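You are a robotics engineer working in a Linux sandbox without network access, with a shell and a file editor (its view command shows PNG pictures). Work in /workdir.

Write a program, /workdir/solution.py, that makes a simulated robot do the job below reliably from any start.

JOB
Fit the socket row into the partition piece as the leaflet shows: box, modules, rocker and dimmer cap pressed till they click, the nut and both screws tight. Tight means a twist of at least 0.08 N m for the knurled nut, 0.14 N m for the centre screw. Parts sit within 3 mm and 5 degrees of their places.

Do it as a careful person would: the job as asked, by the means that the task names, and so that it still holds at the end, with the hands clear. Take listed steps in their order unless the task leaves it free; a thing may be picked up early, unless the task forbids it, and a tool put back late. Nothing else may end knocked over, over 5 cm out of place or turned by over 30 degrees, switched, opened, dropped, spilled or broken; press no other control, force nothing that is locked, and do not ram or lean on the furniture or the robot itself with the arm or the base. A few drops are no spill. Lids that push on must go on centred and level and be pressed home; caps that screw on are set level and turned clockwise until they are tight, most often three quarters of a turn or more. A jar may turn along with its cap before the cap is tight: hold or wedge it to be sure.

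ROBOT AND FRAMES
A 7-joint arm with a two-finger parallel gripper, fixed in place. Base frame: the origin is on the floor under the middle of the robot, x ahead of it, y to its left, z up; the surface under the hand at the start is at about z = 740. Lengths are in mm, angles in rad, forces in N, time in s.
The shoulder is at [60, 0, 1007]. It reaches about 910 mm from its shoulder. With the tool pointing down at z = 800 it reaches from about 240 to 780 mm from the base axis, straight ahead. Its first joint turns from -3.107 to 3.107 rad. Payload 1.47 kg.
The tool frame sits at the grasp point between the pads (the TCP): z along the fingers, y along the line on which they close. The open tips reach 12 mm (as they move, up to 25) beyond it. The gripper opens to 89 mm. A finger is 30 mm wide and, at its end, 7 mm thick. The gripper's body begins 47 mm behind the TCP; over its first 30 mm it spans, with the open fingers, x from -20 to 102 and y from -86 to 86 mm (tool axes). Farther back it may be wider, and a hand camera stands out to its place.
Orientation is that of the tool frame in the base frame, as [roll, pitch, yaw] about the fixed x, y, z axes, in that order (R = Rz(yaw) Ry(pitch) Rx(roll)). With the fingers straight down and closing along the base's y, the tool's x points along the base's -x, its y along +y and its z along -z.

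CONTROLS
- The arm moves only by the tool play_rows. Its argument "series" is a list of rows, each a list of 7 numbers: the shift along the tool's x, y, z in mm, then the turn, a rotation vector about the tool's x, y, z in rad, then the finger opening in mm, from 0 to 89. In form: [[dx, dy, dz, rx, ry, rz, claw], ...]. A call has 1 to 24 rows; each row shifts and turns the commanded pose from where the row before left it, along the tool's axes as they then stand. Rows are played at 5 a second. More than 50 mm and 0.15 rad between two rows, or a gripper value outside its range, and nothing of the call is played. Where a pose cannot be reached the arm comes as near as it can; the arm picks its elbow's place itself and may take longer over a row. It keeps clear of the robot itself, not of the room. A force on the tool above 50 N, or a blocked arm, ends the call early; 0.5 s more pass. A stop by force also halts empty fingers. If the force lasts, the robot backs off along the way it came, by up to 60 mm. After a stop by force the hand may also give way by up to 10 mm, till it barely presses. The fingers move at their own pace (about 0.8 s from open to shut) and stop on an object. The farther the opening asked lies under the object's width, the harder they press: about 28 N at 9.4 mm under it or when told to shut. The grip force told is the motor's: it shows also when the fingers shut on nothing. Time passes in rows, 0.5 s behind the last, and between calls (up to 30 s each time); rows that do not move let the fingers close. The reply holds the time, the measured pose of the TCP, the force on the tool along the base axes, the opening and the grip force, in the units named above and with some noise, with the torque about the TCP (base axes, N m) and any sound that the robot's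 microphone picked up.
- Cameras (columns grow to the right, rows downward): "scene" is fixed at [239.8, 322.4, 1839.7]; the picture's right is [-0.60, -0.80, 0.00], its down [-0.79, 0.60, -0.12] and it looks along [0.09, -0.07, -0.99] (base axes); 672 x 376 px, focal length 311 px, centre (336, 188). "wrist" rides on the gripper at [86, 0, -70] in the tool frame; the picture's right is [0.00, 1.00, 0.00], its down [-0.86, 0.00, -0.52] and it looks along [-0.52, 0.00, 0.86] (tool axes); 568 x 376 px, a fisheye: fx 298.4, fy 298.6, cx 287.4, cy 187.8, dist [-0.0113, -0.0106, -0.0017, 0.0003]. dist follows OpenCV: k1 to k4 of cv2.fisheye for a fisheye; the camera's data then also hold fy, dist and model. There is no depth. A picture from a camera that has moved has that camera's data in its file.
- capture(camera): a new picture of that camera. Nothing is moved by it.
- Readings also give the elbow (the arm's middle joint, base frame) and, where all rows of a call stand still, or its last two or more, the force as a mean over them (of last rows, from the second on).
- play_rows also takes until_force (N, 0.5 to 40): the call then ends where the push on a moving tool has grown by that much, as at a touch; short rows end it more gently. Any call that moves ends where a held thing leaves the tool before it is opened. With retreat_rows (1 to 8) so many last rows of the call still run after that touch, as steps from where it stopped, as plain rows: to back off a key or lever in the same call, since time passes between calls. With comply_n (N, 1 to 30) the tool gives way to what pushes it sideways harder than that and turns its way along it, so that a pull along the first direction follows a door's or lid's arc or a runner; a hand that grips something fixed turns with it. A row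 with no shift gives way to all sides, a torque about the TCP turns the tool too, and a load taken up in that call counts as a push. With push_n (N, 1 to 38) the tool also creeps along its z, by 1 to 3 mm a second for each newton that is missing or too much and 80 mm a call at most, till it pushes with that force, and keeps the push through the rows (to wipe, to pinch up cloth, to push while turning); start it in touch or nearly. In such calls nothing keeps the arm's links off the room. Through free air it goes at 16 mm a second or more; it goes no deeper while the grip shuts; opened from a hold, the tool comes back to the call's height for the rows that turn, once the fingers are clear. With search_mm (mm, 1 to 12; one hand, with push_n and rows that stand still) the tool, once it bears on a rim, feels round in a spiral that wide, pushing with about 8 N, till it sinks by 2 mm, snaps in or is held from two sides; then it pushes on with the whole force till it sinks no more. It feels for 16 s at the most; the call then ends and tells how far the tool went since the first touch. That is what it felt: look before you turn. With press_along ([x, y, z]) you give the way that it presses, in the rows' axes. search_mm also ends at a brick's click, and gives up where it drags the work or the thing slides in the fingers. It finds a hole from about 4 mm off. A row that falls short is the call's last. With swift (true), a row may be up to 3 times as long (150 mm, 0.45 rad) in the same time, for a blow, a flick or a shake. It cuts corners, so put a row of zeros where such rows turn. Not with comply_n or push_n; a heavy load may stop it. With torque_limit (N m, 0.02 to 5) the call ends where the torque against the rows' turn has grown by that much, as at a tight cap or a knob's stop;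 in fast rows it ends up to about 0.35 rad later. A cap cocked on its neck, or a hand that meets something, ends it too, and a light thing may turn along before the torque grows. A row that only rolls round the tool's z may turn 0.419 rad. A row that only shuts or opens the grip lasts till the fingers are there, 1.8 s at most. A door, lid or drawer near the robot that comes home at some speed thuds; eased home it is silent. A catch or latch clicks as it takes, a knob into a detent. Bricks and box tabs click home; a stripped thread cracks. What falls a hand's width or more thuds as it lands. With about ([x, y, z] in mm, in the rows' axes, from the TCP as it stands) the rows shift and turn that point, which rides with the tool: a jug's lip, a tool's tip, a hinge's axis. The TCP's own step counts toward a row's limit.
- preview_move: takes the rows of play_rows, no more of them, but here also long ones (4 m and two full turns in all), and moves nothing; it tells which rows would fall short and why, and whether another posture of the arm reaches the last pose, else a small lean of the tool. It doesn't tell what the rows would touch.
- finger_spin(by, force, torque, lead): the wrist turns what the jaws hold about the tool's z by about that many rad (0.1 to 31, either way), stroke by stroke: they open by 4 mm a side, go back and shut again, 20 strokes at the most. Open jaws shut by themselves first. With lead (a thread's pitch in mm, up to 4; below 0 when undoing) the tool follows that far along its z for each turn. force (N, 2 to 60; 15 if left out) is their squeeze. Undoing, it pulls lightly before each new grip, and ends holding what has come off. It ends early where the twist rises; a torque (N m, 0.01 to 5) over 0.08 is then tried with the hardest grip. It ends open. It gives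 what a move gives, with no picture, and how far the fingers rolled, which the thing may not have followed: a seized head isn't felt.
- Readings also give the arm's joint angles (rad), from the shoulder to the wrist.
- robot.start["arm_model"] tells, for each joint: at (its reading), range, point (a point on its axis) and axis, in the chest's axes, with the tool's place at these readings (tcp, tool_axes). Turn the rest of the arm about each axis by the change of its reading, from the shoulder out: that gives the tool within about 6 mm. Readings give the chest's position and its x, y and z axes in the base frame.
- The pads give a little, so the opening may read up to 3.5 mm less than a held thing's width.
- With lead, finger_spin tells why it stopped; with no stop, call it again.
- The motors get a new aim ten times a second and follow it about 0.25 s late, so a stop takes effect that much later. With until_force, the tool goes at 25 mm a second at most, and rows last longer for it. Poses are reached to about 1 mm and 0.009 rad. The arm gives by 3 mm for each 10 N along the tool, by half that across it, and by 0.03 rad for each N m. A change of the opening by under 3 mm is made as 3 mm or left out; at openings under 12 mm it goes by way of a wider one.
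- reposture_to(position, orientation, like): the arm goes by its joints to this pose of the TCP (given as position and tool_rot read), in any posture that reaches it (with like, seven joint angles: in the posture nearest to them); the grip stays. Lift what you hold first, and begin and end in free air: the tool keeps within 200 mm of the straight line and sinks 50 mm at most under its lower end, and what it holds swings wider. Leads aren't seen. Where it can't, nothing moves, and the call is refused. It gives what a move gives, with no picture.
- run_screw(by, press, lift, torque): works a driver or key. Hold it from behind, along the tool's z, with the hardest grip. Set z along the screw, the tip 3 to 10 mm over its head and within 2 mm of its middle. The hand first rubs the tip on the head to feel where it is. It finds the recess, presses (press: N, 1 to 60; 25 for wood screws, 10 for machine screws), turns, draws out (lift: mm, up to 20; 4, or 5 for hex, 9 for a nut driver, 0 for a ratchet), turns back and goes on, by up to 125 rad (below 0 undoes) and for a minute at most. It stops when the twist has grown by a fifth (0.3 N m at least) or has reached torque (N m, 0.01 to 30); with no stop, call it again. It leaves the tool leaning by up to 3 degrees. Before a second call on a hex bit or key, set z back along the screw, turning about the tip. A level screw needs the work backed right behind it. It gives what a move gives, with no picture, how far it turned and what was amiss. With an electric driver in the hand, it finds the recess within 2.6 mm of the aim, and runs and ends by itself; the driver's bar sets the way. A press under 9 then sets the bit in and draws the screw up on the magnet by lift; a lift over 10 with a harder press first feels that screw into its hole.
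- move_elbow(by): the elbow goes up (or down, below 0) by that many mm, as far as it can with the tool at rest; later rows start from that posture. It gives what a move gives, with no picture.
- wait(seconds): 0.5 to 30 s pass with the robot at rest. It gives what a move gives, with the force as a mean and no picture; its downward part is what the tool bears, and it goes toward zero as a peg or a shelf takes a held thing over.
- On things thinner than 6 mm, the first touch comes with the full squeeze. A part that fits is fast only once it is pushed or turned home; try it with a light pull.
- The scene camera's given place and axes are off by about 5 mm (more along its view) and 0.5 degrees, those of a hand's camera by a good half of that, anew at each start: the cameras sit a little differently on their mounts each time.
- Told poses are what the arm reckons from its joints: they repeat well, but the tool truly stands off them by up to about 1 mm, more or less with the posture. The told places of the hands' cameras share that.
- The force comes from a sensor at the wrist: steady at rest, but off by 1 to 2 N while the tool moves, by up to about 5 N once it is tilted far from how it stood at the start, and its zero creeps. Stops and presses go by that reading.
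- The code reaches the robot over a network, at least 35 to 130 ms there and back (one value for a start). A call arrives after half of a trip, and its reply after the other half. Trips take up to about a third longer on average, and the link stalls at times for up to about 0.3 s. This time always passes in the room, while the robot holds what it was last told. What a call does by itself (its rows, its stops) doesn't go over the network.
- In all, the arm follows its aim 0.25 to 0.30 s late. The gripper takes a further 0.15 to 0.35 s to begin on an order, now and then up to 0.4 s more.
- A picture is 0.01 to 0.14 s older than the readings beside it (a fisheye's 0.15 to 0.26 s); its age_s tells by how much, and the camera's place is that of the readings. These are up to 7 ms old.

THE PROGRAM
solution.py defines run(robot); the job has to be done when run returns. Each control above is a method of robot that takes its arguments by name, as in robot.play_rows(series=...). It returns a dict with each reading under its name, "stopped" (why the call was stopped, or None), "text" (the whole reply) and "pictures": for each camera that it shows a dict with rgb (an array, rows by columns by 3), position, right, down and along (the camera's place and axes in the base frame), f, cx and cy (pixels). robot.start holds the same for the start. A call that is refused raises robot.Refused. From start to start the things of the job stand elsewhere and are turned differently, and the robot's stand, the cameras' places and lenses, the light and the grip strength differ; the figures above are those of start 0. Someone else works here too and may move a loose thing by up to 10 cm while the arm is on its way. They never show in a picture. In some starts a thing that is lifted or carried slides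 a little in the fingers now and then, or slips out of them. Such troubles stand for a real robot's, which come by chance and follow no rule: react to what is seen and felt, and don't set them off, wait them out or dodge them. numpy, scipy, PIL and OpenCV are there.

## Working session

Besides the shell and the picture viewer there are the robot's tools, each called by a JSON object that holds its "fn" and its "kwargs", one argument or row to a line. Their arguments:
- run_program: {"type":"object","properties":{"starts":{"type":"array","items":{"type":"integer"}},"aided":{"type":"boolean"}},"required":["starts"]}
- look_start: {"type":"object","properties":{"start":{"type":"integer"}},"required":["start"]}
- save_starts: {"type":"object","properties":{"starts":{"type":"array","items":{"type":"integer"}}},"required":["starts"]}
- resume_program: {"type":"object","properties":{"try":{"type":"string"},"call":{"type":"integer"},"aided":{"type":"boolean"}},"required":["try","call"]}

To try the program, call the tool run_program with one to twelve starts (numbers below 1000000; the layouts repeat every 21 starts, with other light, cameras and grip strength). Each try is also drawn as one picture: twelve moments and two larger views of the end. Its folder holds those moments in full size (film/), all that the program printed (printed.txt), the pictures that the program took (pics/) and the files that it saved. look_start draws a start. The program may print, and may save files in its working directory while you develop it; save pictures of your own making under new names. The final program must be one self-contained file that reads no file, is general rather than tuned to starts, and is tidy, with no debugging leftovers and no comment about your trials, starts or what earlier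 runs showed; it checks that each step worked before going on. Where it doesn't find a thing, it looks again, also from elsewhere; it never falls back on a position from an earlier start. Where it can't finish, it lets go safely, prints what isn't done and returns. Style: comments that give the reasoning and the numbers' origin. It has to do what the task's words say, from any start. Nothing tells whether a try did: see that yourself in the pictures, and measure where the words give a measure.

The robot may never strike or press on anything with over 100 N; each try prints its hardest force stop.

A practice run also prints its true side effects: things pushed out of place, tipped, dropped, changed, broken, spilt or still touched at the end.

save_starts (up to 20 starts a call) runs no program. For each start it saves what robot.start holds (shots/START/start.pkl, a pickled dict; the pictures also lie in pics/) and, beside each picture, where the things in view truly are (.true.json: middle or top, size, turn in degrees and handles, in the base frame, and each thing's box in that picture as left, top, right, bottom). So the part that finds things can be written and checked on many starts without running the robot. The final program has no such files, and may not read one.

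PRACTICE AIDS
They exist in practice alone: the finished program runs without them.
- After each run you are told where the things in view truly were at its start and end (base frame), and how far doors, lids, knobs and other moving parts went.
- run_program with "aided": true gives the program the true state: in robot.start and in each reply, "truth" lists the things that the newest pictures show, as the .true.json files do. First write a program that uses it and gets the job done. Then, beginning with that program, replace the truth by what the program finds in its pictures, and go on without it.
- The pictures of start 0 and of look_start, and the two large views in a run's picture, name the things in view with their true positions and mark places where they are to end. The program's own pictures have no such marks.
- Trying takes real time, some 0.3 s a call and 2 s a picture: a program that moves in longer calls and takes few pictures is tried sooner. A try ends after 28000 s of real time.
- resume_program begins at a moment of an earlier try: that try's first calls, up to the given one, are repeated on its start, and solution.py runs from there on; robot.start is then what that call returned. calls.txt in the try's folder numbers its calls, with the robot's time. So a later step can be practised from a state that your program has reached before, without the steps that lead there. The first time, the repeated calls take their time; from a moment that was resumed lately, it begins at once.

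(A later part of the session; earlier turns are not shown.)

```bash
cd /workdir; ls; wc -l src/*.py; cat build.sh; cat src/f_hand.py
```

```text
build.sh
dev
mont.py
pics
runs
shots
solution.py
src
src_045
src_047
src_049
src_053
src_055
start0
tr.sh
truth.py
v
   264 src/a_arm.py
   267 src/b_shapes.py
   184 src/c_vision.py
    56 src/d_screw.py
   195 src/d_survey.py
   349 src/e_bench.py
   293 src/f_hand.py
   220 src/g_take.py
   377 src/h_job.py
    11 src/z_run.py
  2216 total
#!/bin/bash
# build.sh main.py : development build with tracing
cd /workdir; cat src/[a-y]_*.py dev/trace.py dev/aid.py "$@" > solution.py


# ---------------------------------------------------------------- planning grips

class Grip:
    """A way to hold a part: the tool in the part's frame, and the width between the pads. Pads that
    come with a skew need more room, span, until they have turned the part square. The hand comes and
    goes along out. fits: the part can be fitted so. cost counts against a grip that serves less well."""

    def __init__(self, tool, width, span, cost, out=UP, skew=0., fits=False):
        self.tool, self.width, self.span, self.cost = tool, width, span, cost
        self.out, self.skew, self.fits = out, skew, fits

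    def backed(self, by):
        return pose(by * self.out) @ self.tool


def from_above(headings, width, low, fits=True, x=0., tilt=0., skew=0., span=None, cost=0.):
    """Grips on an upright part, by the camera's heading in its frame and by how high over its foot
    the fingertips end. A lean about the closing line keeps the pads flat on the part and brings
    the wrist nearer; then the pads' low corner is set on the middle."""
    span, grips = span or width / np.cos(skew * DEG) + 30 * np.tan(abs(skew * DEG)), []
    for heading, lean, slide in product(headings, (0, 12, 24, 36, 48, -12, -24), (0, 8, -8)):
        angle, plain = (tilt + lean) * DEG, fits and not (lean or slide or skew)
        ends = pose((slide + 22 * np.sin(angle), 0, low + 15 * abs(np.sin(angle))), (0, -angle, 0))
        tool = flat(x, 0, 0, (heading + skew) * DEG) @ ends @ DOWN @ pose((0, 0, -tip(width)))
        extra = 10 * (not plain) + 10 * abs(lean * DEG) + abs(slide) / 4 + 20 * (span / width - 1)
        grips.append(Grip(tool, width, span, cost + extra, skew=skew * DEG, fits=plain))
    return grips


# Headings: the fingers close across the row, along it, on any side, or all round.
ACROSS, ALONG, SIDES, ROUND = (0, 180), (90, 270), (0, 90, 180, 270), range(0, 360, 15)


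def square(width, low, across_fits=True, cost=0.):
    return [grip for headings, skew in product((ACROSS, ALONG), (0, -15, 15, -30, 30))
            for grip in from_above(headings, width, low, headings == ALONG or across_fits, skew=skew, cost=cost)]


# The more of a part is between the pads the better it holds, so flat parts are gripped down
# to the bench. A cover that lies on the frame leaves room only for a higher grip.
DEEP = 0.4
HIGH_GRIP = {"socket cover": 7, "data cover": 7, "rocker": 7, "dimmer cover": 3}
MODULES = [name for name in SHAPES if "module" in name]
GRIPS = {
    # The box hangs level from its middle divider; outside it the fingers would meet the board.
    "box": from_above(ALONG, 2, 20),
    # A module's block offers the pads only 5 mm, so it is rather carried by its plate. Across
    # the row the fingers would land on the box's pins when they hold the block.
    **dict.fromkeys(MODULES, from_above(ACROSS, 70, 13) + square(BLOCK, PLATE + 1.5, False, 12)),
    "frame": from_above(ACROSS, 81, 0.8) + from_above(ALONG, 24, DEEP, False),
    **{name: square(COVER, DEEP) + square(COVER, low, cost=12) for name, low in HIGH_GRIP.items()},
    "nut": from_above(ROUND, 21, DEEP), "cap": from_above(ROUND, 36, 4),
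    # The head goes in the pads' corner, so that the shank stands clear of the fingers' side.
    # The tilt keeps the box on the hand's back off the frame when the screw is stood up.
    "screw": from_above([0], HEAD, 0, x=13.5, tilt=-5)
    + [grip for heading in ROUND for grip in from_above([heading], HEAD, 1, False, -3, span=HEAD + 8 * abs(np.sin(heading * DEG)))],
    # The driver often stands too far out for an upright hand. From the side the camera also sees its pad.
    "driver": [grip for tilt in (-30, -35, -40) for grip in from_above(ALONG, 42, 172, tilt=tilt)]}
GRIPS["dimmer module"] = GRIPS["dimmer module"] + from_above(SIDES, BUSH, BLOCK_TOP + 1.5, False, cost=5)


def faces(headings, width, length, low, high, span=None):
    """Pairs of opposite faces: the frame between them with its y across, their distance, and their size."""
    return [(flat(0, 0, (low + high) / 2, heading * DEG), width, span or width, length, high - low) for heading in headings]


# By these a part can be pinched however it lies.
FACES = {
    "box": faces(ALONG, 2, 60, 3, RIM - 3) + faces(ACROSS, 67, 60, 0, RIM, 73)
    + [(pose((0, 0, RIM / 2), (side * np.pi / 2, 0, 0)), RIM, RIM, 40, 73) for side in (-1, 1)],
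    "frame": faces(ALONG, 24, 46, 0, LEDGE) + faces(ACROSS, 81, 60, 0, FRAME_TOP),
    **dict.fromkeys(MODULES, faces(SIDES, 70, 70, PLATE - 1.5, PLATE) + faces(SIDES, BLOCK, BLOCK, PLATE, PLATE + 6)
                    + faces(ACROSS, 38, 38, 0, PLATE - 4) + faces(ALONG, 38, 38, 0, PLATE - 4, BLOCK)),
    **{name: faces(SIDES, COVER, COVER, 0, SHAPES[name].height) for name in HIGH_GRIP},
    "nut": faces(ROUND, 21, 2, 0, 9), "cap": faces(ROUND, 36, 2, 0, 20), "screw": [], "driver": faces(SIDES, 42, 30, 140, 200)}


def rests(shape):
    """The ways to put a part on the bench, each with its roll from upright in degrees. Let go with
    a small roll it falls upright; else it lands on a side from which the next grip rights it."""
    headings = ROUND if shape.round else SIDES if shape.length == shape.width else ACROSS
    turned = [(0, np.eye(4))] + [(roll, pose(turn=(roll * DEG, 0, 0)) @ flat(0, 0, 0, heading * DEG))
                                 for roll, heading in product((20, 35, 50, 65, 80, 90, 100, 120, 150, 180), headings)]
    return np.array([roll for roll, _ in turned]), np.array([raised(T, -lowest(T @ shape.solids)) for _, T in turned])


def possible(rest, tool, width):
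    """Which of these rests leave the hand over the bench. Leaning by more than 63 degrees it would bring the wrist down on it."""
    T = rest @ tool
    solids = T[:, None] @ hand(width)
    return ((solids[..., 2, 3] - np.abs(solids[..., 2, :3]).sum(-1)).min(1) > -1) & (T[:, 2, 2] < -0.45)


def pinches(name, at):
    """Grips from every side on a part that lies so, given over the bench. They cost the more, the
    farther from upright the part would have to be put down, and the less of it the pads cover."""
    rolls, rest = rests(shape_of(name))
    for (frame, width, span, length, height), lean in product(FACES[kind_of(name)], range(0, 360, 10)):
        axes = frame @ pose(turn=(0, lean * DEG, 0)) @ DOWN
        steep = -(at @ axes)[2, 2]
        if steep < 0.45:
            continue
        face = apply(frame, np.mgrid[-1:1:21j, 0:1, -1:1:9j].reshape(3, -1).T * (length / 2, 0, height / 2))
        for slide in (0, 8, -8, 16, -16):
            middle = axes @ pose((slide, 0, -tip(width)))
            deepest = min(16, (lowest(at @ middle @ hand(width)) - 0.5) / steep)
            for depth in deepest - np.r_[0:17:2, 22, 30]:
                tool = middle @ pose((0, 0, depth))
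                # A pad is 28 mm wide and long, and begins 3 mm from the fingertip.
                x, _, z = apply(inv(tool), face).T
                within = 14 - np.maximum(np.abs(x), np.abs(z - tip(width) + 17))
                if within.max() > 2:
                    roll = rolls[possible(rest, tool, width)].min(initial=200)
                    lever = norm(face[within > 0].mean(0) - frame[:3, 3])
                    yield Grip(tool, width, span, 20 + roll / 3 + 20 / within.max() + lever / 4 + 3 * (1 - steep), -tool[:3, 2])


HOVER = 90.       # the tool looks from this far over a grip; the fingertips then clear the partition
NEAR = 40.        # and from this far it comes straight at the part


class Planner(Bench):
    """Finds ways to get at a part. It moves nothing."""

    def reachable(self, T, *rises):
        q = self.chain.solve(T)
        return q is not None and all(self.chain.solve(raised(T, rise), q) is not None for rise in rises)

    def elbow_room(self, T, solids):
        """Whether the arm reaches a pose, can rise from it, and touches nothing there."""
        if not self.reachable(T, HOVER):
            return False
        links = self.links(self.chain.solve(T))
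        return min(clearance(links, solids), lowest(links) - self.level) > 0

    def play_left(self, T, opening, width, solids, out=UP):
        """The least gap round the hand while it comes at a grip and shuts."""
        moving = np.concatenate([T @ pose((0, 0, tip(width) - tip(opening))) @ fingers(opening), T @ hand_body(opening)])
        way = [0 * out, 8 * out, 20 * out, NEAR * out, NEAR * out + 25 * UP]
        return clearance(np.concatenate([pose(back) @ moving for back in way]), solids, 6.)

    def in_opening(self, name):
        shaft = self.at["partition"] @ block(SLOT[0], SLOT[1], 0, BOARD)[None]
        return clearance(self.at[name] @ shape_of(name).solids, shaft) < 0

    def grips(self, name, at):
        """The grips with room for the hand on a part that lies so, the cheapest first, each with its opening."""
        solids, own = self.solids(name), at @ shape_of(name).solids
        grips = GRIPS[kind_of(name)] if upright(at) else []
        if not self.stands(at):
            grips = grips + list(pinches(name, raised(at, -self.level)))
        options = [(grip.cost, order, grip, None) for order, grip in enumerate(grips)]
        heapq.heapify(options)
        while options:
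            cost, order, grip, opening = heapq.heappop(options)
            if opening:
                yield grip, opening
                continue
            T, out = at @ grip.tool, at[:3, :3] @ grip.out
            if lowest(T @ hand(grip.width)) < self.level - 1 or clearance(T @ fingers(grip.width), solids, 1.) < 0.5:
                continue
            # The play is shared between the part's side of the fingers and the other.
            gap, opening = max((min(self.play_left(T, opening, grip.width, solids, out), (opening - grip.span) / 2 - 1.5,
                                    6 if grip.out is UP else self.play_left(T, opening, grip.width, own, out) - 1.5), opening)
                               for opening in {min(89, grip.span + 2 * margin) for margin in (8, 5, 3)})
            if gap > 0.5 and self.elbow_room(T, solids) and self.reachable(at @ grip.backed(NEAR), HOVER - NEAR):
                heapq.heappush(options, (cost + 4 / gap + 0.1 * abs(self.chain.solve(T)[6]), order, grip, opening))

    def way_out(self, name, grip):
        """The tool's poses that take a part up to over the board, or None. A part that reaches
        under the board is first slid clear; one in the opening is turned square to it."""
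        W, T, solids, tool = self.at["partition"], raised(self.at[name], 2), self.solids(name), grip.tool
        moving = np.concatenate([shape_of(name).solids, tool @ hand(grip.width)])
        board, (x, y) = W @ SHAPES["partition"].solids, (inv(W) @ T)[:2, 3]
        turn = wrap(yaw_of(inv(W) @ T), np.pi / 2) * (not shape_of(name).round and name not in SCREWS)
        centred = [W @ flat(to, 0, 0, -turn) @ pose((-x, -y, 0)) @ inv(W) @ T
                   for to in (np.clip(x, -80, 80), x) if self.in_opening(name)]
        aside = [W @ pose((far * np.cos(a), far * np.sin(a), 0)) @ inv(W) @ T
                 for far in (4, 8, 14, 22, 35, 50, 70) for a in np.arange(8) * np.pi / 4]
        least = min(1, clearance(T @ moving, solids)) - 0.1

        def slides(ends):
            for end in ends:
                way = [between(T, end, share) for share in np.linspace(0, 1, 2 + int(norm((end - T)[:3, 3]) / 4))]
                if clearance(np.concatenate([P @ moving for P in way]), solids) > least and self.reachable(end @ tool, HOVER):
                    yield way

        # A part that leans on the board has no gap to it to begin with, and one that hangs
        # in the opening is guided by it as far as the hand gives.
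        give = 3 if lowest(T @ shape_of(name).solids) > self.level + 7 else 0.3
        for wanted in (2.5, 0.3, min(0.3, clearance(T @ moving, board) - give)):
            for way in slides([T, *centred, *aside]):
                if clearance(np.concatenate([raised(way[-1], rise) @ moving for rise in range(0, 64, 8)]), board) > wanted:
                    return [P @ tool for P in way]
        for way in slides(centred):
            way += self.thread(way[-1], moving, solids)
            if way[-1][2, 3] > self.level + BOARD and self.reachable(way[-1] @ tool, 20):
                return [P @ tool for P in way]
        return None

    def thread(self, T, moving, solids):
        """A module's plate is wider than the opening, so it has to come out tipped about the
        row. Of the ways over a lattice of rise, side step and tip, the widest is taken."""
        axis = self.at["partition"] @ pose((0, 0, PLATE))
        queue, seen = [(-2., 0, 0, (0, 0, 0), [])], {(0, 0, 0)}
        while queue:
            tightness, _, _, here, way = heapq.heappop(queue)
            if here[0] * 3 > BOARD + 25:
                return way
            for step in ((1, 0, 0), (0, 1, 0), (0, -1, 0), (0, 0, 1), (0, 0, -1)):
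                rise, side, tipped = there = tuple(np.add(here, step))
                if there not in seen and abs(side) <= 6 and abs(tipped) <= 10:
                    seen.add(there)
                    P = axis @ pose((0, 1.5 * side, 3 * rise), (5 * tipped * DEG, 0, 0)) @ inv(axis) @ T
                    gap = min(clearance(P @ moving, solids, 2.), lowest(P @ moving) - self.level + 1)
                    if gap > 0.3:
                        heapq.heappush(queue, (max(tightness, -gap), -rise, len(way), there, way + [P]))
        return []

    def plan_grip(self, name, failed=()):
        """The cheapest grip from which the part can be taken out and its opening, or None.
        Grips like those that have failed are tried last."""
        def tried(plan):
            return sum(norm(turn_of(inv(tool) @ plan[0].tool)) < 0.3 and norm((tool - plan[0].tool)[:3, 3]) < 3 for tool in failed) > 1

        plans = sorted(islice(self.grips(name, self.at[name]), 12), key=tried)
        return next((plan for plan in plans if self.way_out(name, plan[0])), None)

    def plan_rake(self, name):
        """Where shut fingers come down behind a part that has no room round it, and by what
        they push it to where it has. They lean over the part so as to reach under the board;
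        where even so they cannot get behind it, they come down on top and drag it."""
        T, solids = self.at[name], self.solids(name)
        own = T @ shape_of(name).solids
        least = min(1, clearance(own, solids)) - 0.1
        strokes = []
        for length, heading in product((45, 70, 100), range(0, 360, 30)):
            ahead = flat(*own[:, :2, 3].mean(0), self.level, yaw_of(self.at["partition"]) + heading * DEG)
            push = length * ahead[:3, 0]
            if clearance(np.concatenate([pose(push * share) @ own for share in np.linspace(0, 1, 6)]), solids) > least \
                    and self.on_bench(pose(push) @ T) and next(self.grips(name, pose(0.8 * push) @ T), None):
                strokes.append((ahead, push))
        for short, aside, (ahead, push) in product((0, 4, 8, 12, 16), (0, 6, -6, 11, -11), strokes):
            tool = self.behind(own, solids, ahead @ pose((0, aside, 0)), push, short)
            if tool is not None:
                return tool, push
        raise Trouble(f"there is no room to grip the {name}")

    def behind(self, own, solids, ahead, push, short):
        """The pose of shut fingers, so far short of a part's back, that leaves the most room for a push."""
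        best, widest, shut = None, 1., hand(0)
        for lean, side in product((0, 12, 24, 30, 35, 40), (90, -90)):
            tool = ahead @ pose(turn=(0, lean * DEG, 0)) @ flat(0, 0, 0, side * DEG) @ DOWN @ pose((0, 0, -tip(0)))
            tool = raised(tool, self.level + 1.5 - lowest(tool @ shut))
            while clearance(tool @ shut, own, 3.) < 2:
                tool = pose(-ahead[:3, 0]) @ tool
            tool = pose(short * ahead[:3, 0]) @ tool
            stroke = [tool @ pose((0, 0, -back)) for back in range(0, 120, 10)] + [pose(push * share) @ tool for share in (0.5, 1)]
            gap = clearance(np.concatenate([P @ shut for P in stroke]), solids, 4.)
            if gap > widest and all(self.reachable(P) for P in (tool, *stroke[-3:])):
                best, widest = tool, gap
        return best

    def free_spot(self, taken=None):
        """A pose for the held part, as near upright as the grip allows, where it is easy to grip
        again and away from a spot that is taken; or None."""
        name, solids, shape, width = self.held, self.solids(), shape_of(self.held), self.arm.width
        places = [self.at["partition"] @ pose((x, y, 0)) for x in range(-360, 361, 20) for y in range(-170, 171, 20)
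                  if abs(x) > 170 or abs(y) > 75]
        places = [place for place in places if taken is None or norm((place - taken)[:2, 3]) > 70]
        places = sorted(filter(self.on_bench, places), key=lambda place: abs(self.chain.polar(place)[0] - 420))
        sites = [place @ flat(0, 0, 0, yaw * DEG) for place, yaw in product(places, range(0, 360, 45))]
        tool, (rolls, rest) = inv(self.in_hand), rests(shape)
        good = possible(rest, tool, self.gripped) | (rolls == 0) * self.grip.fits
        for roll in np.unique(rolls[good]):
            # Of rests with the same roll the one is taken where the hand stands steepest.
            lying = min(rest[good & (rolls == roll)], key=lambda T: (T @ tool)[2, 2])
            fallen = flat(0, 0, 0, yaw_of(lying))
            ground = np.concatenate([lying @ shape.solids, fallen @ shape.solids])
            gaps = np.digitize([clearance(site @ ground, solids, 26.) for site in sites], (6, 14, 25))
            for index in np.argsort(-gaps, kind="stable")[:np.count_nonzero(gaps)]:
                at = sites[index] @ lying
                if self.play_left(at @ tool, width + 16, width, solids, at[:3, :3] @ self.grip.out) > 5 \
                        and self.elbow_room(at @ tool, solids) and abs(self.chain.solve(at @ tool)[6]) < 2.5 \
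                        and self.easy_to_fit(name, sites[index] @ fallen, solids):
                    return at
        return None

    def easy_to_fit(self, name, at, solids):
        return any(self.play_left(at @ grip.tool, min(89, grip.width + 16), grip.width, solids) > 5 and self.reachable(at @ grip.tool, HOVER)
                   for grip in GRIPS[kind_of(name)] if grip.fits)
```

```bash
cd /workdir; cat dev/ih3.py; cat dev/ih.py; cat /tmp/ov.py; cat dev/t7.py; cat dev/trace.py; cat src/z_run.py
```

```text
# replay still_held on recorded pictures
exec(open('/workdir/dev/lib.py').read())
import re,types
def mk(e):
    v=View(e['pic'],e['tool'],e['opening']); v.camera=e['camera']; return v
_log=[]
def say(*a): pass
def trace_fit(fit,*a): _log.append(fit)
for run in sys.argv[1:]:
    D=pickle.load(open(glob.glob('/workdir/runs/%s*/views.pkl'%run)[0],'rb'))['views']
    W=pickle.load(open(glob.glob('/workdir/runs/%s*/state_the_box.pkl'%run)[0],'rb'))[0]['at']['partition']
    L=open(glob.glob('/workdir/runs/%s*/trace.txt'%run)[0],errors='ignore').read().split('\n')
    at={'partition':W}; n=0
    for i,l in enumerate(L):
        m=re.match(r'== saved the (.*) at call',l)
        if m and m.group(1) in SEATS: at[m.group(1)]=W@SEATS[m.group(1)].pose
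        m=re.match(r'  #\d+ capture (\d+) (.*)',l)
        if m and m.group(2) in SHAPES and m.group(2)!='screw':
            name=m.group(2); f=re.match(r"   fit \d+ \['(.*)'\] \[(.*?)\] \[(.*?)\] share (\S+)",L[i+1])
            if not(f and f.group(1)==name): continue
            v=mk(D[int(m.group(1))]); g=inv(v.tool)@pose(np.array(f.group(2).split(),float),np.array(f.group(3).split(),float)*DEG)
            j=i+1
            while L[j].startswith('   fit'): j+=1
            old=np.array(L[j].split('[')[1].split(']')[0].split(),float) if L[j].startswith('in hand') else None
            h=Hand.__new__(Hand); h.at=at; h.held=name; h.in_hand=g; h.empty=lambda:False; h.grip=types.SimpleNamespace(tool=inv(g)); _log.clear()
            h.still_held(v); best=min(_log,key=lambda f:norm((inv(v.tool)@f.pose-h.in_hand)[:3,3])); n+=1
            d=h.in_hand[:3,3]-(old if old is not None else g[:3,3])
            if norm(d)>(1 if name!='rocker' else 2.8) or best.share<0.68: print(run,m.group(1),name,'old share',f.group(4),old,'new',h.in_hand[:3,3],'first %.2f %.2f best %.2f %.2f n %d'%(_log[0].share,_log[0].strength,best.share,best.strength,best.count),flush=True)
    print(run,n); del D
# in-hand fits on recorded pictures: plain edges against all edges
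exec(open('/workdir/dev/lib.py').read())
import re
def cases(run):
    views,_=load(run); L=open(glob.glob('/workdir/runs/%s*/trace.txt'%run)[0],errors='ignore').read().split('\n')
    for i,l in enumerate(L):
        m=re.match(r'  #\d+ capture (\d+) (.*)',l)
        if m and m.group(2) in SHAPES and m.group(2)!='screw':
            f=re.match(r"   fit \d+ \['(.*)'\] \[(.*?)\] \[(.*?)\]",L[i+1])
            if f and f.group(1)==m.group(2):
                yield int(m.group(1)),m.group(2),views[int(m.group(1))],pose(np.array(f.group(2).split(),float),np.array(f.group(3).split(),float)*DEG)
if __name__=='__main__':
  out=[]
  for run in sys.argv[2:]:
    for idx,name,view,guess in cases(run):
        pads=view.tool@pose((0,0,18)); row=dict(run=run,idx=idx,name=name,guess=inv(view.tool)@guess)
        tr=[t for t in view.truth or [] if {'cavity box':'box','four-way frame':'frame','switch rocker':'rocker','knurled nut':'nut','dimmer cap':'cap'}.get(t['name'],t['name'])==name]
        row['truth']=apply(inv(view.tool),tr[0]['centre']) if tr else None
        for key,shape in (('A',SHAPES[name]),('B',SHAPES[name].tumbled)):
            fit=Fit(shape,guess,[view],GRIPPED,4.,about=pads)
            shifts=[(0,0,s) for s in (-5,2,6,10,14)]+[(a,0,0) for a in (-8,8,-16,16)]
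            others=[Fit(shape,view.tool@pose(s)@inv(view.tool)@guess,[view],SLID,6.,about=pads) for s in shifts]
            row[key]=[(f.share,f.strength,f.count,inv(view.tool)@f.pose) for f in [fit]+others]
        out.append(row)
  pickle.dump(out,open(sys.argv[1],'wb'))
exec(open('/workdir/dev/ih.py').read().split("if __name__")[0])
def overlay(view,shape,T,box=(150,100,440,376),k=3):
    x0,y0,x1,y1=box
    im=cv2.resize(view.data['rgb'][y0:y1,x0:x1,::-1],None,fx=k,fy=k,interpolation=cv2.INTER_CUBIC)
    shown,pix,nrm,step=view.edges(shape,T,2.,())
    P=view.project(apply(T,shape.edges[shown,:3]))
    for q,p,n,f in zip(P,pix,nrm,step):
        ok=f>4 and abs((q-p)@n)<0.8
        cv2.circle(im,tuple(int(v) for v in (q-(x0,y0)+.5)*k),1,(0,255,0) if ok else (255,0,255),-1)
    return im
if __name__=='__main__':
  ims=[]
  for run,ids in (('055_start83',(0,2)),('053_start68',(0,2))):
    cs=[c for c in cases(run) if c[1]=='rocker']
    for i in ids:
        idx,name,view,guess=cs[i]; ims.append(overlay(view,SHAPES[name].tumbled,guess,(190,160,400,345)))
  mont(ims,2,'v/a.png')
def go(b,first=None,last=None):
    steps=b.steps()
    if first: steps=steps[[s[0] for s in steps].index(first)+1:]
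    for what,step,*a in steps:
        t=b.attempt(step,*a)
        if t: print('FAILED',what,t); return
        save(b,what)
        if what==last: return
    print('ALL DONE')
def run(robot):
  try: go(Job(robot))
  finally: dump()
import pickle as _pk, re as _re, os as _os
np.set_printoptions(precision=2, suppress=True, linewidth=200)
_LOG = open('trace.txt', 'w') if _os.path.basename(_os.getcwd()) not in ('dev', 'workdir', 'src') else open(_os.devnull, 'w')
_N = [0]
_VIEWS = []
_DRAW = [True]
def say(*a):
    print(*a, file=_LOG, flush=True)
def _short(t):
    t=t.replace('the force on the tool changed by as much as was asked; the commanded pose now lies on the row\'s line, as far along as the tool got','FORCE')
    return _re.sub(r'mean force: \[.*?\]','',t)[:400]
def trace(arm, control, arguments):
    _N[0] += 1
    r = arm.reply
    extra = [l for l in r['text'].split('\n') if not _re.match(r'(time_s|position|tool_rot|contact_force|moment|width|grasp_force|joint|elbow|chest)', l)]
    opt = {k: v for k, v in arguments.items() if k not in ('series','position','like','orientation')}
    say('  #%d' % _N[0], control if control != 'play_rows' else 'rows%d' % len(arguments['series']), opt or '', 't', r['time_s'], r['position'], 'F', r['contact_force'], 'w', r['width'], r['grasp_force'], 'j3 %.2f' % r['joint angles'][2], _short(' | '.join(extra)))
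_FITS = [0]
def trace_fit(fit, shape, views, seen):
    if not _DRAW[0] or len(views) > 1 or __import__("sys")._getframe(2).f_code.co_name in ("check_round","squared"): return
    _FITS[0] += 1
    v = views[0]; shown, pixels, normal, found = seen[0]
    im = cv2.resize(v.data['rgb'][..., ::-1], None, fx=2, fy=2, interpolation=cv2.INTER_CUBIC)
    P = v.project(apply(fit.pose, shape.edges[shown, :3]))
    for q, p, n, f in zip(P, pixels, normal, found):
        ok = f > 4 and abs((q - p) @ n) < 0.8
        cv2.circle(im, tuple(int(k) for k in (q + .5) * 2), 1, (0, 255, 0) if ok else (255, 0, 255), -1)
    name = [k for k, s in SHAPES.items() if s is shape or s.tumbled is shape]
    cv2.imwrite('fit%03d_%s.jpg' % (_FITS[0], name[0].replace(' ', '_') if name else 'x'), im)
    say('   fit', _FITS[0], name, fit.pose[:3, 3], turn_of(fit.pose) / DEG, 'share %.2f n %d str %.2f' % (fit.share, fit.count, fit.strength))
def keep(view, tag, truth=None):
    _N[0] += 1
    _VIEWS.append(dict(pic=view.data, tool=view.tool, opening=getattr(view, 'opening', 0), camera=view.camera, tag=tag, call=_N[0], truth=truth))
    say('  #%d' % _N[0], 'capture', len(_VIEWS) - 1, tag)
def dump(**more):
    _pk.dump(dict(views=_VIEWS, **more), open('views.pkl', 'wb'))


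def run(robot):
    job = Job(robot)
    steps = job.steps()
    for index, (_, *step) in enumerate(steps):
        trouble = job.attempt(*step)
        if trouble:
            print(f"Stopped: {trouble}. Not done: {', '.join(what for what, *_ in steps[index:])}.")
            return
    print("The socket row is fitted.")
```

```bash
cd /workdir; cat src/g_take.py; cat src/c_vision.py
```

```text
# ---------------------------------------------------------------- taking and putting

class Hand(Planner):

    def take(self, name):
        """Pick a part up. Gives whether it can be fitted from this grip."""
        arm, failed = self.arm, []
        if self.held:
            self.set_down()
        for _ in range(12):
            self.account_for(name)
            plan = self.plan_grip(name, failed)
            if plan is None:
                self.rake(name)
                continue
            grip, opening = plan
            say('grip', name, 'heading', yaw_of(grip.tool) / DEG, 'lean', lean_of(self.at[name] @ grip.tool) / DEG, 'opening', opening, 'tool', grip.tool[:3, 3], grip.width, grip.fits, 'cost', grip.cost)
            hover = raised(self.at[name] @ grip.backed(NEAR), HOVER - NEAR)
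            planned = self.at[name] @ grip.tool
            arm.grip(89)
            self.travel(hover)
            view = self.snap()
            if not self.shows(view, name):
                view = self.look(self.at[name][:3, 3], 215) or view
                self.travel(hover)
            if not self.check_round(name, view):
                continue
            T, way = self.at[name] @ grip.tool, self.way_out(name, grip)
            if not way or norm((T - planned)[:2, 3]) > 4 or norm(turn_of(inv(T) @ planned)) > 0.06 + 0.1 * (name in SCREWS):
                continue
            if not self.grasp(name, grip, opening):
                failed.append(grip.tool)
                arm.line(self.at[name] @ grip.backed(NEAR), step=15)
                arm.line(hover)
                if not self.stands(self.at[name]):
                    self.lose(name)
                continue
            if len(way) > 2 and arm.play(way, until_force=12):
                raise Trouble(f"the {name} is caught")
            arm.lift(max(35, T[2, 3] + HOVER - arm.aim[2, 3]), step=25)
            if norm(turn_of(inv(arm.aim) @ T)) > 0.2:
                arm.line(pose(arm.aim[:3, 3], turn_of(T)))
            return self.still_held(self.snap()) and grip.fits
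        raise Trouble(f"the {name} could not be picked up")

    def grasp(self, name, grip, opening):
        """Come at a part and shut the fingers. Gives whether they hold it."""
        arm, at, T = self.arm, self.at[name], self.at[name] @ grip.tool
        arm.grip(opening)
        arm.line(raised(at @ grip.backed(NEAR), HOVER - NEAR - 15))
        # Fingers that are to end on the bench beside a screw feel for it, which also tells its height.
        feel = name in SCREWS
        if grip.out is UP or not arm.line(at @ grip.backed(NEAR), step=6, until_force=6):
            arm.line(raised(T, 4 * feel), step=6, until_force=6)
        if feel and arm.pose[2, 3] < T[2, 3] + 5.5:
            arm.line(raised(T, -1.8), step=2, still=1)
            T = raised(T, np.clip(arm.pose[2, 3] - T[2, 3], -2, 2))
        if arm.pose[2, 3] > T[2, 3] + (1.5 if grip.out is UP else 3):
            return False
        arm.grip(0)
        # The pads give, so the opening reads up to 3.5 mm less than the width.
        if not max(0.5, grip.width - 4.5) < arm.width < grip.span + 2.5:
            say('bad width', arm.width)
            arm.grip(opening)
            return False
        # The pads centre and square the part; along them it stays as it lay.
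        off = inv(arm.pose) @ T
        self.in_hand = pose(off[:3, 3] * (1, 0, 1), turn_of(off) * (0, 1, 0)) @ inv(grip.tool) @ flat(0, 0, 0, grip.skew)
        self.held, self.grip, self.gripped = name, grip, arm.width
        if name == "driver" and self.stands(at):
            # The block is loose, so the driver goes back to where it has just stood.
            stood = arm.pose @ self.in_hand
            self.at["tool block"] = flat(*stood[:2, 3], self.level, yaw_of(stood))
        del self.at[name]
        return True

    def rake(self, name):
        arm, (T, push) = self.arm, self.plan_rake(name)
        say('rake', name, push, lean_of(T) / DEG)
        back = pose((0, 0, -110))
        self.travel(T @ back)
        arm.grip(0)
        landed = arm.line(T @ pose((0, 0, -20)), step=5, until_force=4) or arm.line(T, step=2, until_force=3)
        if arm.aim[2, 3] - T[2, 3] < shape_of(name).height + 2:
            arm.lift(-2 * bool(landed))
            arm.shift(push, step=3, until_force=10)
            self.at[name] = pose((arm.aim - T)[:3, 3] * (1, 1, 0)) @ self.at[name]
        arm.line(arm.aim @ back, step=15)
        self.lose(name)

    def still_held(self, view):
        """Measure how the part sits in the fingers."""
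        if self.empty():
            raise Trouble(f"the {self.held} slipped out of the fingers")
        if self.held in SCREWS:
            return True
        shape = SHAPES["held rocker" if self.held == "rocker" else self.held]

        def fitted(guess, spread, reach):
            return Fit(shape, guess, [view], spread, reach, self.solids(), about=view.tool @ pose((0, 0, 18)))

        def better(others, margin):
            other = max(others, key=lambda other: other.strength)
            return other if other.strength > fit.strength + margin else fit

        fit = fitted(view.tool @ self.in_hand, GRIPPED, 4.)
        if not fit.good(0.85):
            # It may have slid up or down, or have been pushed along the pads just before they shut.
            # What lies behind it has edges too, so another pose has to be clearly better.
            shifts = [(0, 0, slid) for slid in (-5, 2, 6, 10, 14)] + [(along, 0, 0) for along in range(-16, 17, 4)]
            fit = better([fitted(view.tool @ pose(shift) @ self.in_hand, SLID, 6.) for shift in shifts], 0.1)
        if self.held in ("box", "frame"):
            # They may have been caught by their next crosspiece, which only their ends tell.
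            fit = better([fitted(fit.pose @ pose((x, 0, 0)), GRIPPED, 4.) for x in (-PITCH, PITCH)], 0.04)
        if fit.good(0.5):
            self.in_hand = inv(view.tool) @ fit.pose
            say('in hand', self.in_hand[:3, 3], turn_of(self.in_hand @ DOWN) / DEG)
        # A part that hangs far from how it was to be gripped is no longer fitted from this grip.
        off = self.in_hand @ self.grip.tool
        return fit.good(0.5) and abs(off[0, 3]) < 9 and lean_of(off) < (20 if self.held == "driver" else 8) * DEG

    def empty(self):
        """A screw that was gripped askew may turn in the fingers and get thinner."""
        return self.arm.slipped or self.arm.width < (3 if self.held in SCREWS else max(0.5, self.gripped - 12))

    def recover(self):
        """After a trouble: get clear, and get the hand free without dropping anything."""
        arm = self.arm
        arm.resync()
        if self.held and self.empty():
            arm.grip(0)
            if arm.width > 1:
                # The part still hangs by some narrower bit of it, so it is lowered till it rests.
                arm.lift(self.level + tip(0) - arm.pose[2, 3], step=5, until_force=3)
            name = self.held
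            self.let_go()
            self.lose(name)
        elif not self.held and arm.opening == 0 and arm.width > 1:
            arm.grip(arm.width + 10)
        arm.slipped = False
        arm.lift(np.clip(self.level + 200 - arm.pose[2, 3], 0, 80), step=15)
        if self.held:
            self.set_down()

    def let_go(self, margin=5.):
        self.at[self.held], self.held = self.arm.pose @ self.in_hand, None
        self.arm.grip(max(self.arm.width + 3 + 2 * margin, 16))

    def set_down(self):
        """Put the held part on a free spot. If it lands too high, something may lie there; if it
        does so on a second spot too, it hangs otherwise than was thought."""
        name, arm = self.held, self.arm
        if name == "driver":
            return self.put_driver_back()
        spot = self.free_spot()
        if spot is None:
            raise Trouble(f"there is no free place for the {name}")
        even = self.touch_down(spot)
        other = None if even else self.free_spot(spot)
        if other is not None:
            arm.lift(HOVER)
            spot, even = other, self.touch_down(other)
        self.let_go(5 if self.grip.out is UP else 8)
        self.withdraw(spot)
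        self.at[name] = flat(*self.at[name][:2, 3], self.level, yaw_of(self.at[name]))
        if not (even and self.stands(spot)):
            self.lose(name)

    def touch_down(self, spot):
        """Lower the held part onto a spot. Gives whether it lands at the right height."""
        arm = self.arm
        self.travel(raised(spot @ inv(self.in_hand), HOVER))
        self.still_held(self.snap())
        T = spot @ inv(self.in_hand)
        if not arm.line(raised(T, 12), step=5, until_force=4):
            arm.line(raised(T, -4), step=2, until_force=3)
        say('set down', arm.pose[2, 3] - T[2, 3], 'roll', np.arccos(spot[2, 2]) / DEG, 'lean', lean_of(T) / DEG)
        return arm.pose[2, 3] < T[2, 3] + 6

    def withdraw(self, at):
        """Take the open hand from a part that has been put down so."""
        self.arm.shift(NEAR * at[:3, :3] @ self.grip.out, step=20 if self.grip.out is UP else 8)
        self.arm.lift(HOVER - NEAR)

    def put_driver_back(self):
        """Turned as it stood, if the arm reaches that from this grip."""
        arm, solids = self.arm, self.solids()
        homes = [self.at["tool block"] @ flat(0, 0, 0, turn * DEG) for turn in (0, 180, 90, -90, 45, -45, 135, -135)]
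        home = next((home for home in homes if self.elbow_room(home @ inv(self.in_hand), solids)
                     and self.play_left(home @ inv(self.in_hand), 60, 42, solids) > 0), homes[0])
        self.travel(raised(home @ inv(self.in_hand), HOVER))
        self.still_held(self.snap())
        T = home @ inv(self.in_hand)
        for aside in [(0, 0)] + [(r * np.cos(a), r * np.sin(a)) for r in (3, 6) for a in np.arange(2 * r) * np.pi / r]:
            aim = pose((*aside, 0)) @ T
            arm.line(raised(aim, 72), until_force=4)
            arm.line(raised(aim, -3), step=4, until_force=4)
            say('driver down', arm.pose[2, 3] - T[2, 3], arm.force)
            # The block's top is 64 mm up. Under that the tip is in the hole and only rubs on its wall.
            if 10 <= arm.pose[2, 3] - T[2, 3] < 61:
                arm.line(raised(aim, -3), step=4, until_force=10)
                say('driver on', arm.pose[2, 3] - T[2, 3], arm.force)
            if arm.pose[2, 3] - T[2, 3] < 10:
                self.let_go(8)
                self.at["driver"] = home
                self.withdraw(home)
                return
            arm.line(raised(aim, 72), step=10)
        raise Trouble("the driver does not go into its block")

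    def fetch(self, name):
        """Get a part into the hand the way it is fitted, by way of a free spot if need be. One
        that lies upside down takes two moves to be righted."""
        for _ in range(6):
            if self.take(name):
                return
            self.set_down()
        raise Trouble(f"the {name} cannot be gripped the way it is fitted")


# ---------------------------------------------------------------- pictures

class View:
    """A picture and its camera. mount is the error of the told camera pose, in its own axes."""

    def __init__(self, picture, tool=None, opening=0., on_tool=None):
        self.data, self.tool, self.opening = picture, tool, opening
        self.rgb = cv2.GaussianBlur(picture["rgb"].astype(np.float32), (0, 0), 0.6)
        axes = np.array([picture["right"], picture["down"], picture["along"]]).T
        self.told = self.camera = pose(picture["position"], Rotation.from_matrix(axes).as_rotvec())
        if on_tool is not None:
            self.told = self.camera = tool @ on_tool
        self.fingers = [] if tool is None else tool @ fingers(opening)
        self.explain(())

    def mounted(self, mount):
        self.camera = self.told @ mount
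        return self

    @property
    def eye(self):
        return self.camera[:3, 3]

    def project(self, points):
        data = self.data
        x, y, z = np.moveaxis((points - self.eye) @ self.camera[:3, :3], -1, 0)
        if "dist" in data:
            radius = np.hypot(x, y) + 1e-9
            angle = np.arctan2(radius, z)
            scale = angle * np.polyval([*data["dist"][::-1], 1], angle ** 2) / radius
        else:
            scale = 1 / np.maximum(z, 1e-3)
        return np.stack([data["f"] * scale * x + data["cx"], data.get("fy", data["f"]) * scale * y + data["cy"]], -1)

    def ground(self, pixels, height):
        """The points at that height which these pixels show."""
        data = self.data
        xy = (np.asarray(pixels, float) - (data["cx"], data["cy"])) / (data["f"], data.get("fy", data["f"]))
        radius = np.linalg.norm(xy, axis=-1, keepdims=True) + 1e-9
        angle = radius if "dist" in data else np.arctan(radius)
        for _ in range(5 * ("dist" in data)):
            angle = radius / np.polyval([*data["dist"][::-1], 1], angle ** 2)
        ray = np.concatenate([xy / radius * np.sin(angle), np.cos(angle)], -1) @ self.camera[:3, :3].T
        return self.eye + ray * (height - self.eye[2]) / np.minimum(ray[..., 2:], -1e-3)

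    def inside(self, pixels):
        """Within the picture, and within the fisheye's round field, which ends at 315 px."""
        height, width = self.rgb.shape[:2]
        u, v = pixels[..., 0], pixels[..., 1]
        good = (u > 4) & (u < width - 5) & (v > 4) & (v < height - 5)
        if "dist" in self.data:
            good &= (np.hypot(u - self.data["cx"], v - self.data["cy"]) < 305) & (v < height - 16)
        return good

    def sample(self, pixels, image=None):
        pixels = pixels.astype(np.float32)
        return cv2.remap(self.rgb if image is None else image, pixels[..., 0], pixels[..., 1], cv2.INTER_CUBIC).clip(0)

    def clear(self, solids):
        """A mask of the pixels that show neither the fingers nor these solids."""
        mask = self.inside(np.moveaxis(np.indices(self.rgb.shape[:2])[::-1], 0, -1)).astype(np.float32)
        for solid in (*self.fingers, *solids):
            # A fisheye bends long edges, so long solids are drawn piece by piece.
            counts = np.ceil(np.linalg.norm(solid[:3, :3], axis=0) / 25).astype(int)
            lattice = np.stack(np.meshgrid(*(np.linspace(-1, 1, n + 1) for n in counts), indexing="ij"), -1)
            pixels = np.clip(self.project(apply(solid, lattice)), -2000, 2000).astype(np.int32)
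            for i, j, k in np.ndindex(*counts):
                cv2.fillConvexPoly(mask, cv2.convexHull(pixels[i:i + 2, j:j + 2, k:k + 2].reshape(-1, 2)), 0)
        return cv2.erode(mask, np.ones((3, 3)))

    def explain(self, things):
        """Mark the edges of known things, given as shape and pose: new is low there, else 1."""
        self.new = np.ones(self.rgb.shape[:2], np.float32)
        solids = [T @ shape.solids for shape, T in things]
        for shape, T in things:
            edges = apply_edges(T, shape.tumbled.edges)
            edges = edges[~hidden(self.eye, edges[:, :3], np.concatenate(solids), -0.4)]
            ends = self.project(edges[:, None, :3] + edges[:, None, 3:6] * [[-3], [3]])
            cv2.polylines(self.new, np.round(ends.clip(-2000, 2000)).astype(np.int32), False, 0.25, 3)

    def meter(self, partition):
        """Take the bench's colour, which is most of what lies round the partition."""
        points = apply(partition, np.mgrid[-380:400:10, -200:200:10, 0:1].reshape(3, -1).T)
        colours = self.sample(self.project(points)[None])[0, self.sees(points, partition @ SHAPES["partition"].solids)]
        self.wood = np.median(colours, 0) if len(colours) else np.ones(3)
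        for _ in range(3 * (len(colours) > 20)):
            off = np.linalg.norm(tone(colours, self.wood) * (1, 1, 0.3), axis=1)
            self.wood = np.median(colours[off <= np.median(off)], 0)
        return self

    def sees(self, points, blockers=()):
        return (self.inside(self.project(points)) & ~hidden(self.eye, points, self.fingers, 1.5)
                & ~hidden(self.eye, points, blockers, 0.5))

    def edges(self, shape, T, reach, blockers):
        """Look for the shape's edges within reach pixels of where pose T puts them. Gives the
        samples that should show, and the edge's pixel, normal and step in grey levels at each."""
        points = apply(T, shape.edges[:, :3])
        pixels = self.project(points)
        along = self.project(points + shape.edges[:, 3:6] @ T[:3, :3].T) - pixels
        along /= np.linalg.norm(along, axis=1)[:, None] + 1e-9
        normal = along[:, ::-1] * [-1, 1]
        shown = self.sees(points, blockers) & shape.showing(T, self.eye)
        # A side face seen almost edge-on puts a second edge right next to the one sought.
        drop = shape.edges[:, 6]
        side = ((self.project(points - np.abs(drop[:, None]) * T[:3, 2]) - pixels) * normal).sum(1)
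        shown &= np.where(drop < 0, side < -2, (side < 0.4) | (side > 3.5))
        if not shown.any():
            return shown, pixels[shown], normal[shown], np.zeros(0)
        pixels, along, normal = pixels[shown], along[shown], normal[shown]
        offsets = np.arange(-reach - 0.75, reach + 0.76, 0.25)
        line = pixels[:, None] + offsets[:, None] * normal[:, None]
        profile = sum(self.sample(line + k * along[:, None]) for k in (-1, 0, 1)) / 3
        slope = np.linalg.norm(profile[:, 4:] - profile[:, :-4], axis=2)
        before, here, after, offsets = slope[:, :-2], slope[:, 1:-1], slope[:, 2:], offsets[3:-3]
        # Of the peaks the nearest fairly strong one is taken, so strength counts by its root.
        merit = ((here >= before) & (here > after)) * np.sqrt(here) * np.exp(-0.5 * (offsets / reach) ** 2)
        best = np.arange(len(pixels)), merit.argmax(1)
        a, b, c = before[best], here[best], after[best]
        offset = offsets[best[1]] + 0.125 * np.clip((a - c) / np.minimum(a - 2 * b + c, -1e-6), -1, 1)
        return shown, pixels + offset[:, None] * normal, normal, (merit[best] > 0) * b


def settle(residuals, x, spread, pixel):
    """Robust least squares: residuals in pixels, x drawn toward 0 as far as spread says."""
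    for _ in range(4):
        r = residuals(x)
        J = np.stack([(residuals(x + step) - r) / 1e-3 for step in np.diag(spread * 1e-3)], 1)
        # Neighbouring samples share their errors, so four of them count as one.
        weight = 0.25 / (pixel ** 2 + r ** 2)
        x = x - spread * np.linalg.solve(J.T @ (J * weight[:, None]) + np.eye(len(x)), J.T @ (weight * r) + x / spread)
    return x


# How far a pose may be from its guess: x, y, z in mm and turns about them in rad.
LYING = np.array([15, 15, 0.7, 0.002, 0.002, 0.3])
SEATED = np.array([1, 1, 1, 0.01, 0.01, 0.02])
TUMBLED = np.array([5, 5, 8, 0.2, 0.2, 0.15])
# Between the pads, in the tool's frame: as it was gripped, and after it has slid.
GRIPPED = np.array([1.5, 1.5, 0.4, 0.003, 0.005, 0.008])
SLID = np.array([2, 1, 3, 0.005, 0.05, 0.008])
MOUNT = np.array([2.5, 2.5, 5, 0.005, 0.005, 0.005])


class Fit:
    """The pose that lays a shape's edges on those of the pictures. With mount (the guess and
    its spread) the camera's mount is fitted along with it. share is the part of the edges that
    should show and were found within a pixel; strength counts faint ones less, since grain gives them too."""

    def __init__(self, shape, guess, views, spread=LYING, reach=6., blockers=(), mount=None, about=None):
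        shape = shape if upright(guess) else shape.tumbled
        about = pose(apply(guess, (0, 0, shape.height))) if about is None else about

        def place(x):
            if mount:
                self.mount = mount[0] @ pose(x[6:9], x[9:])
                for view in views:
                    view.mounted(self.mount)
            return about @ pose(x[:3], x[3:6]) @ inv(about) @ guess

        def residuals(x):
            points = apply(place(x), shape.edges[:, :3])
            return np.concatenate([((view.project(points[shown]) - pixels) * normal).sum(1)[step > 4]
                                   for view, (shown, pixels, normal, step) in zip(views, seen)])

        spread = np.r_[spread, mount[1] if mount else []]
        if shape.round and upright(guess) and spread[5] > 0.1:
            spread[5] = 1e-4        # a round part shows no turn
        x = np.zeros(len(spread))
        for reach in (reach, max(2., reach * 0.7), max(2., reach * 0.45), 2., 1.5):
            seen = [view.edges(shape, place(x), reach, blockers) for view in views]
            x = settle(residuals, x, spread, reach / 5)
        r = np.abs(residuals(x))
        self.pose, self.count = place(x), sum(shown.sum() for shown, *_ in seen)
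        self.share = (r < shape.slack).sum() / max(self.count, 1)
        worth = np.concatenate([(step / (step + 10) * view.new[tuple(pixels.round().astype(int).clip(0, np.array(view.new.shape[::-1]) - 1).T[::-1])])[step > 4]
                                for view, (_, pixels, _, step) in zip(views, seen)])
        self.strength = (worth / (1 + (r / shape.slack) ** 4)).sum() / max(self.count, 1)
        trace_fit(self, shape, views, seen)

    def good(self, share=0.6):
        return self.count >= 20 and self.share >= share
```

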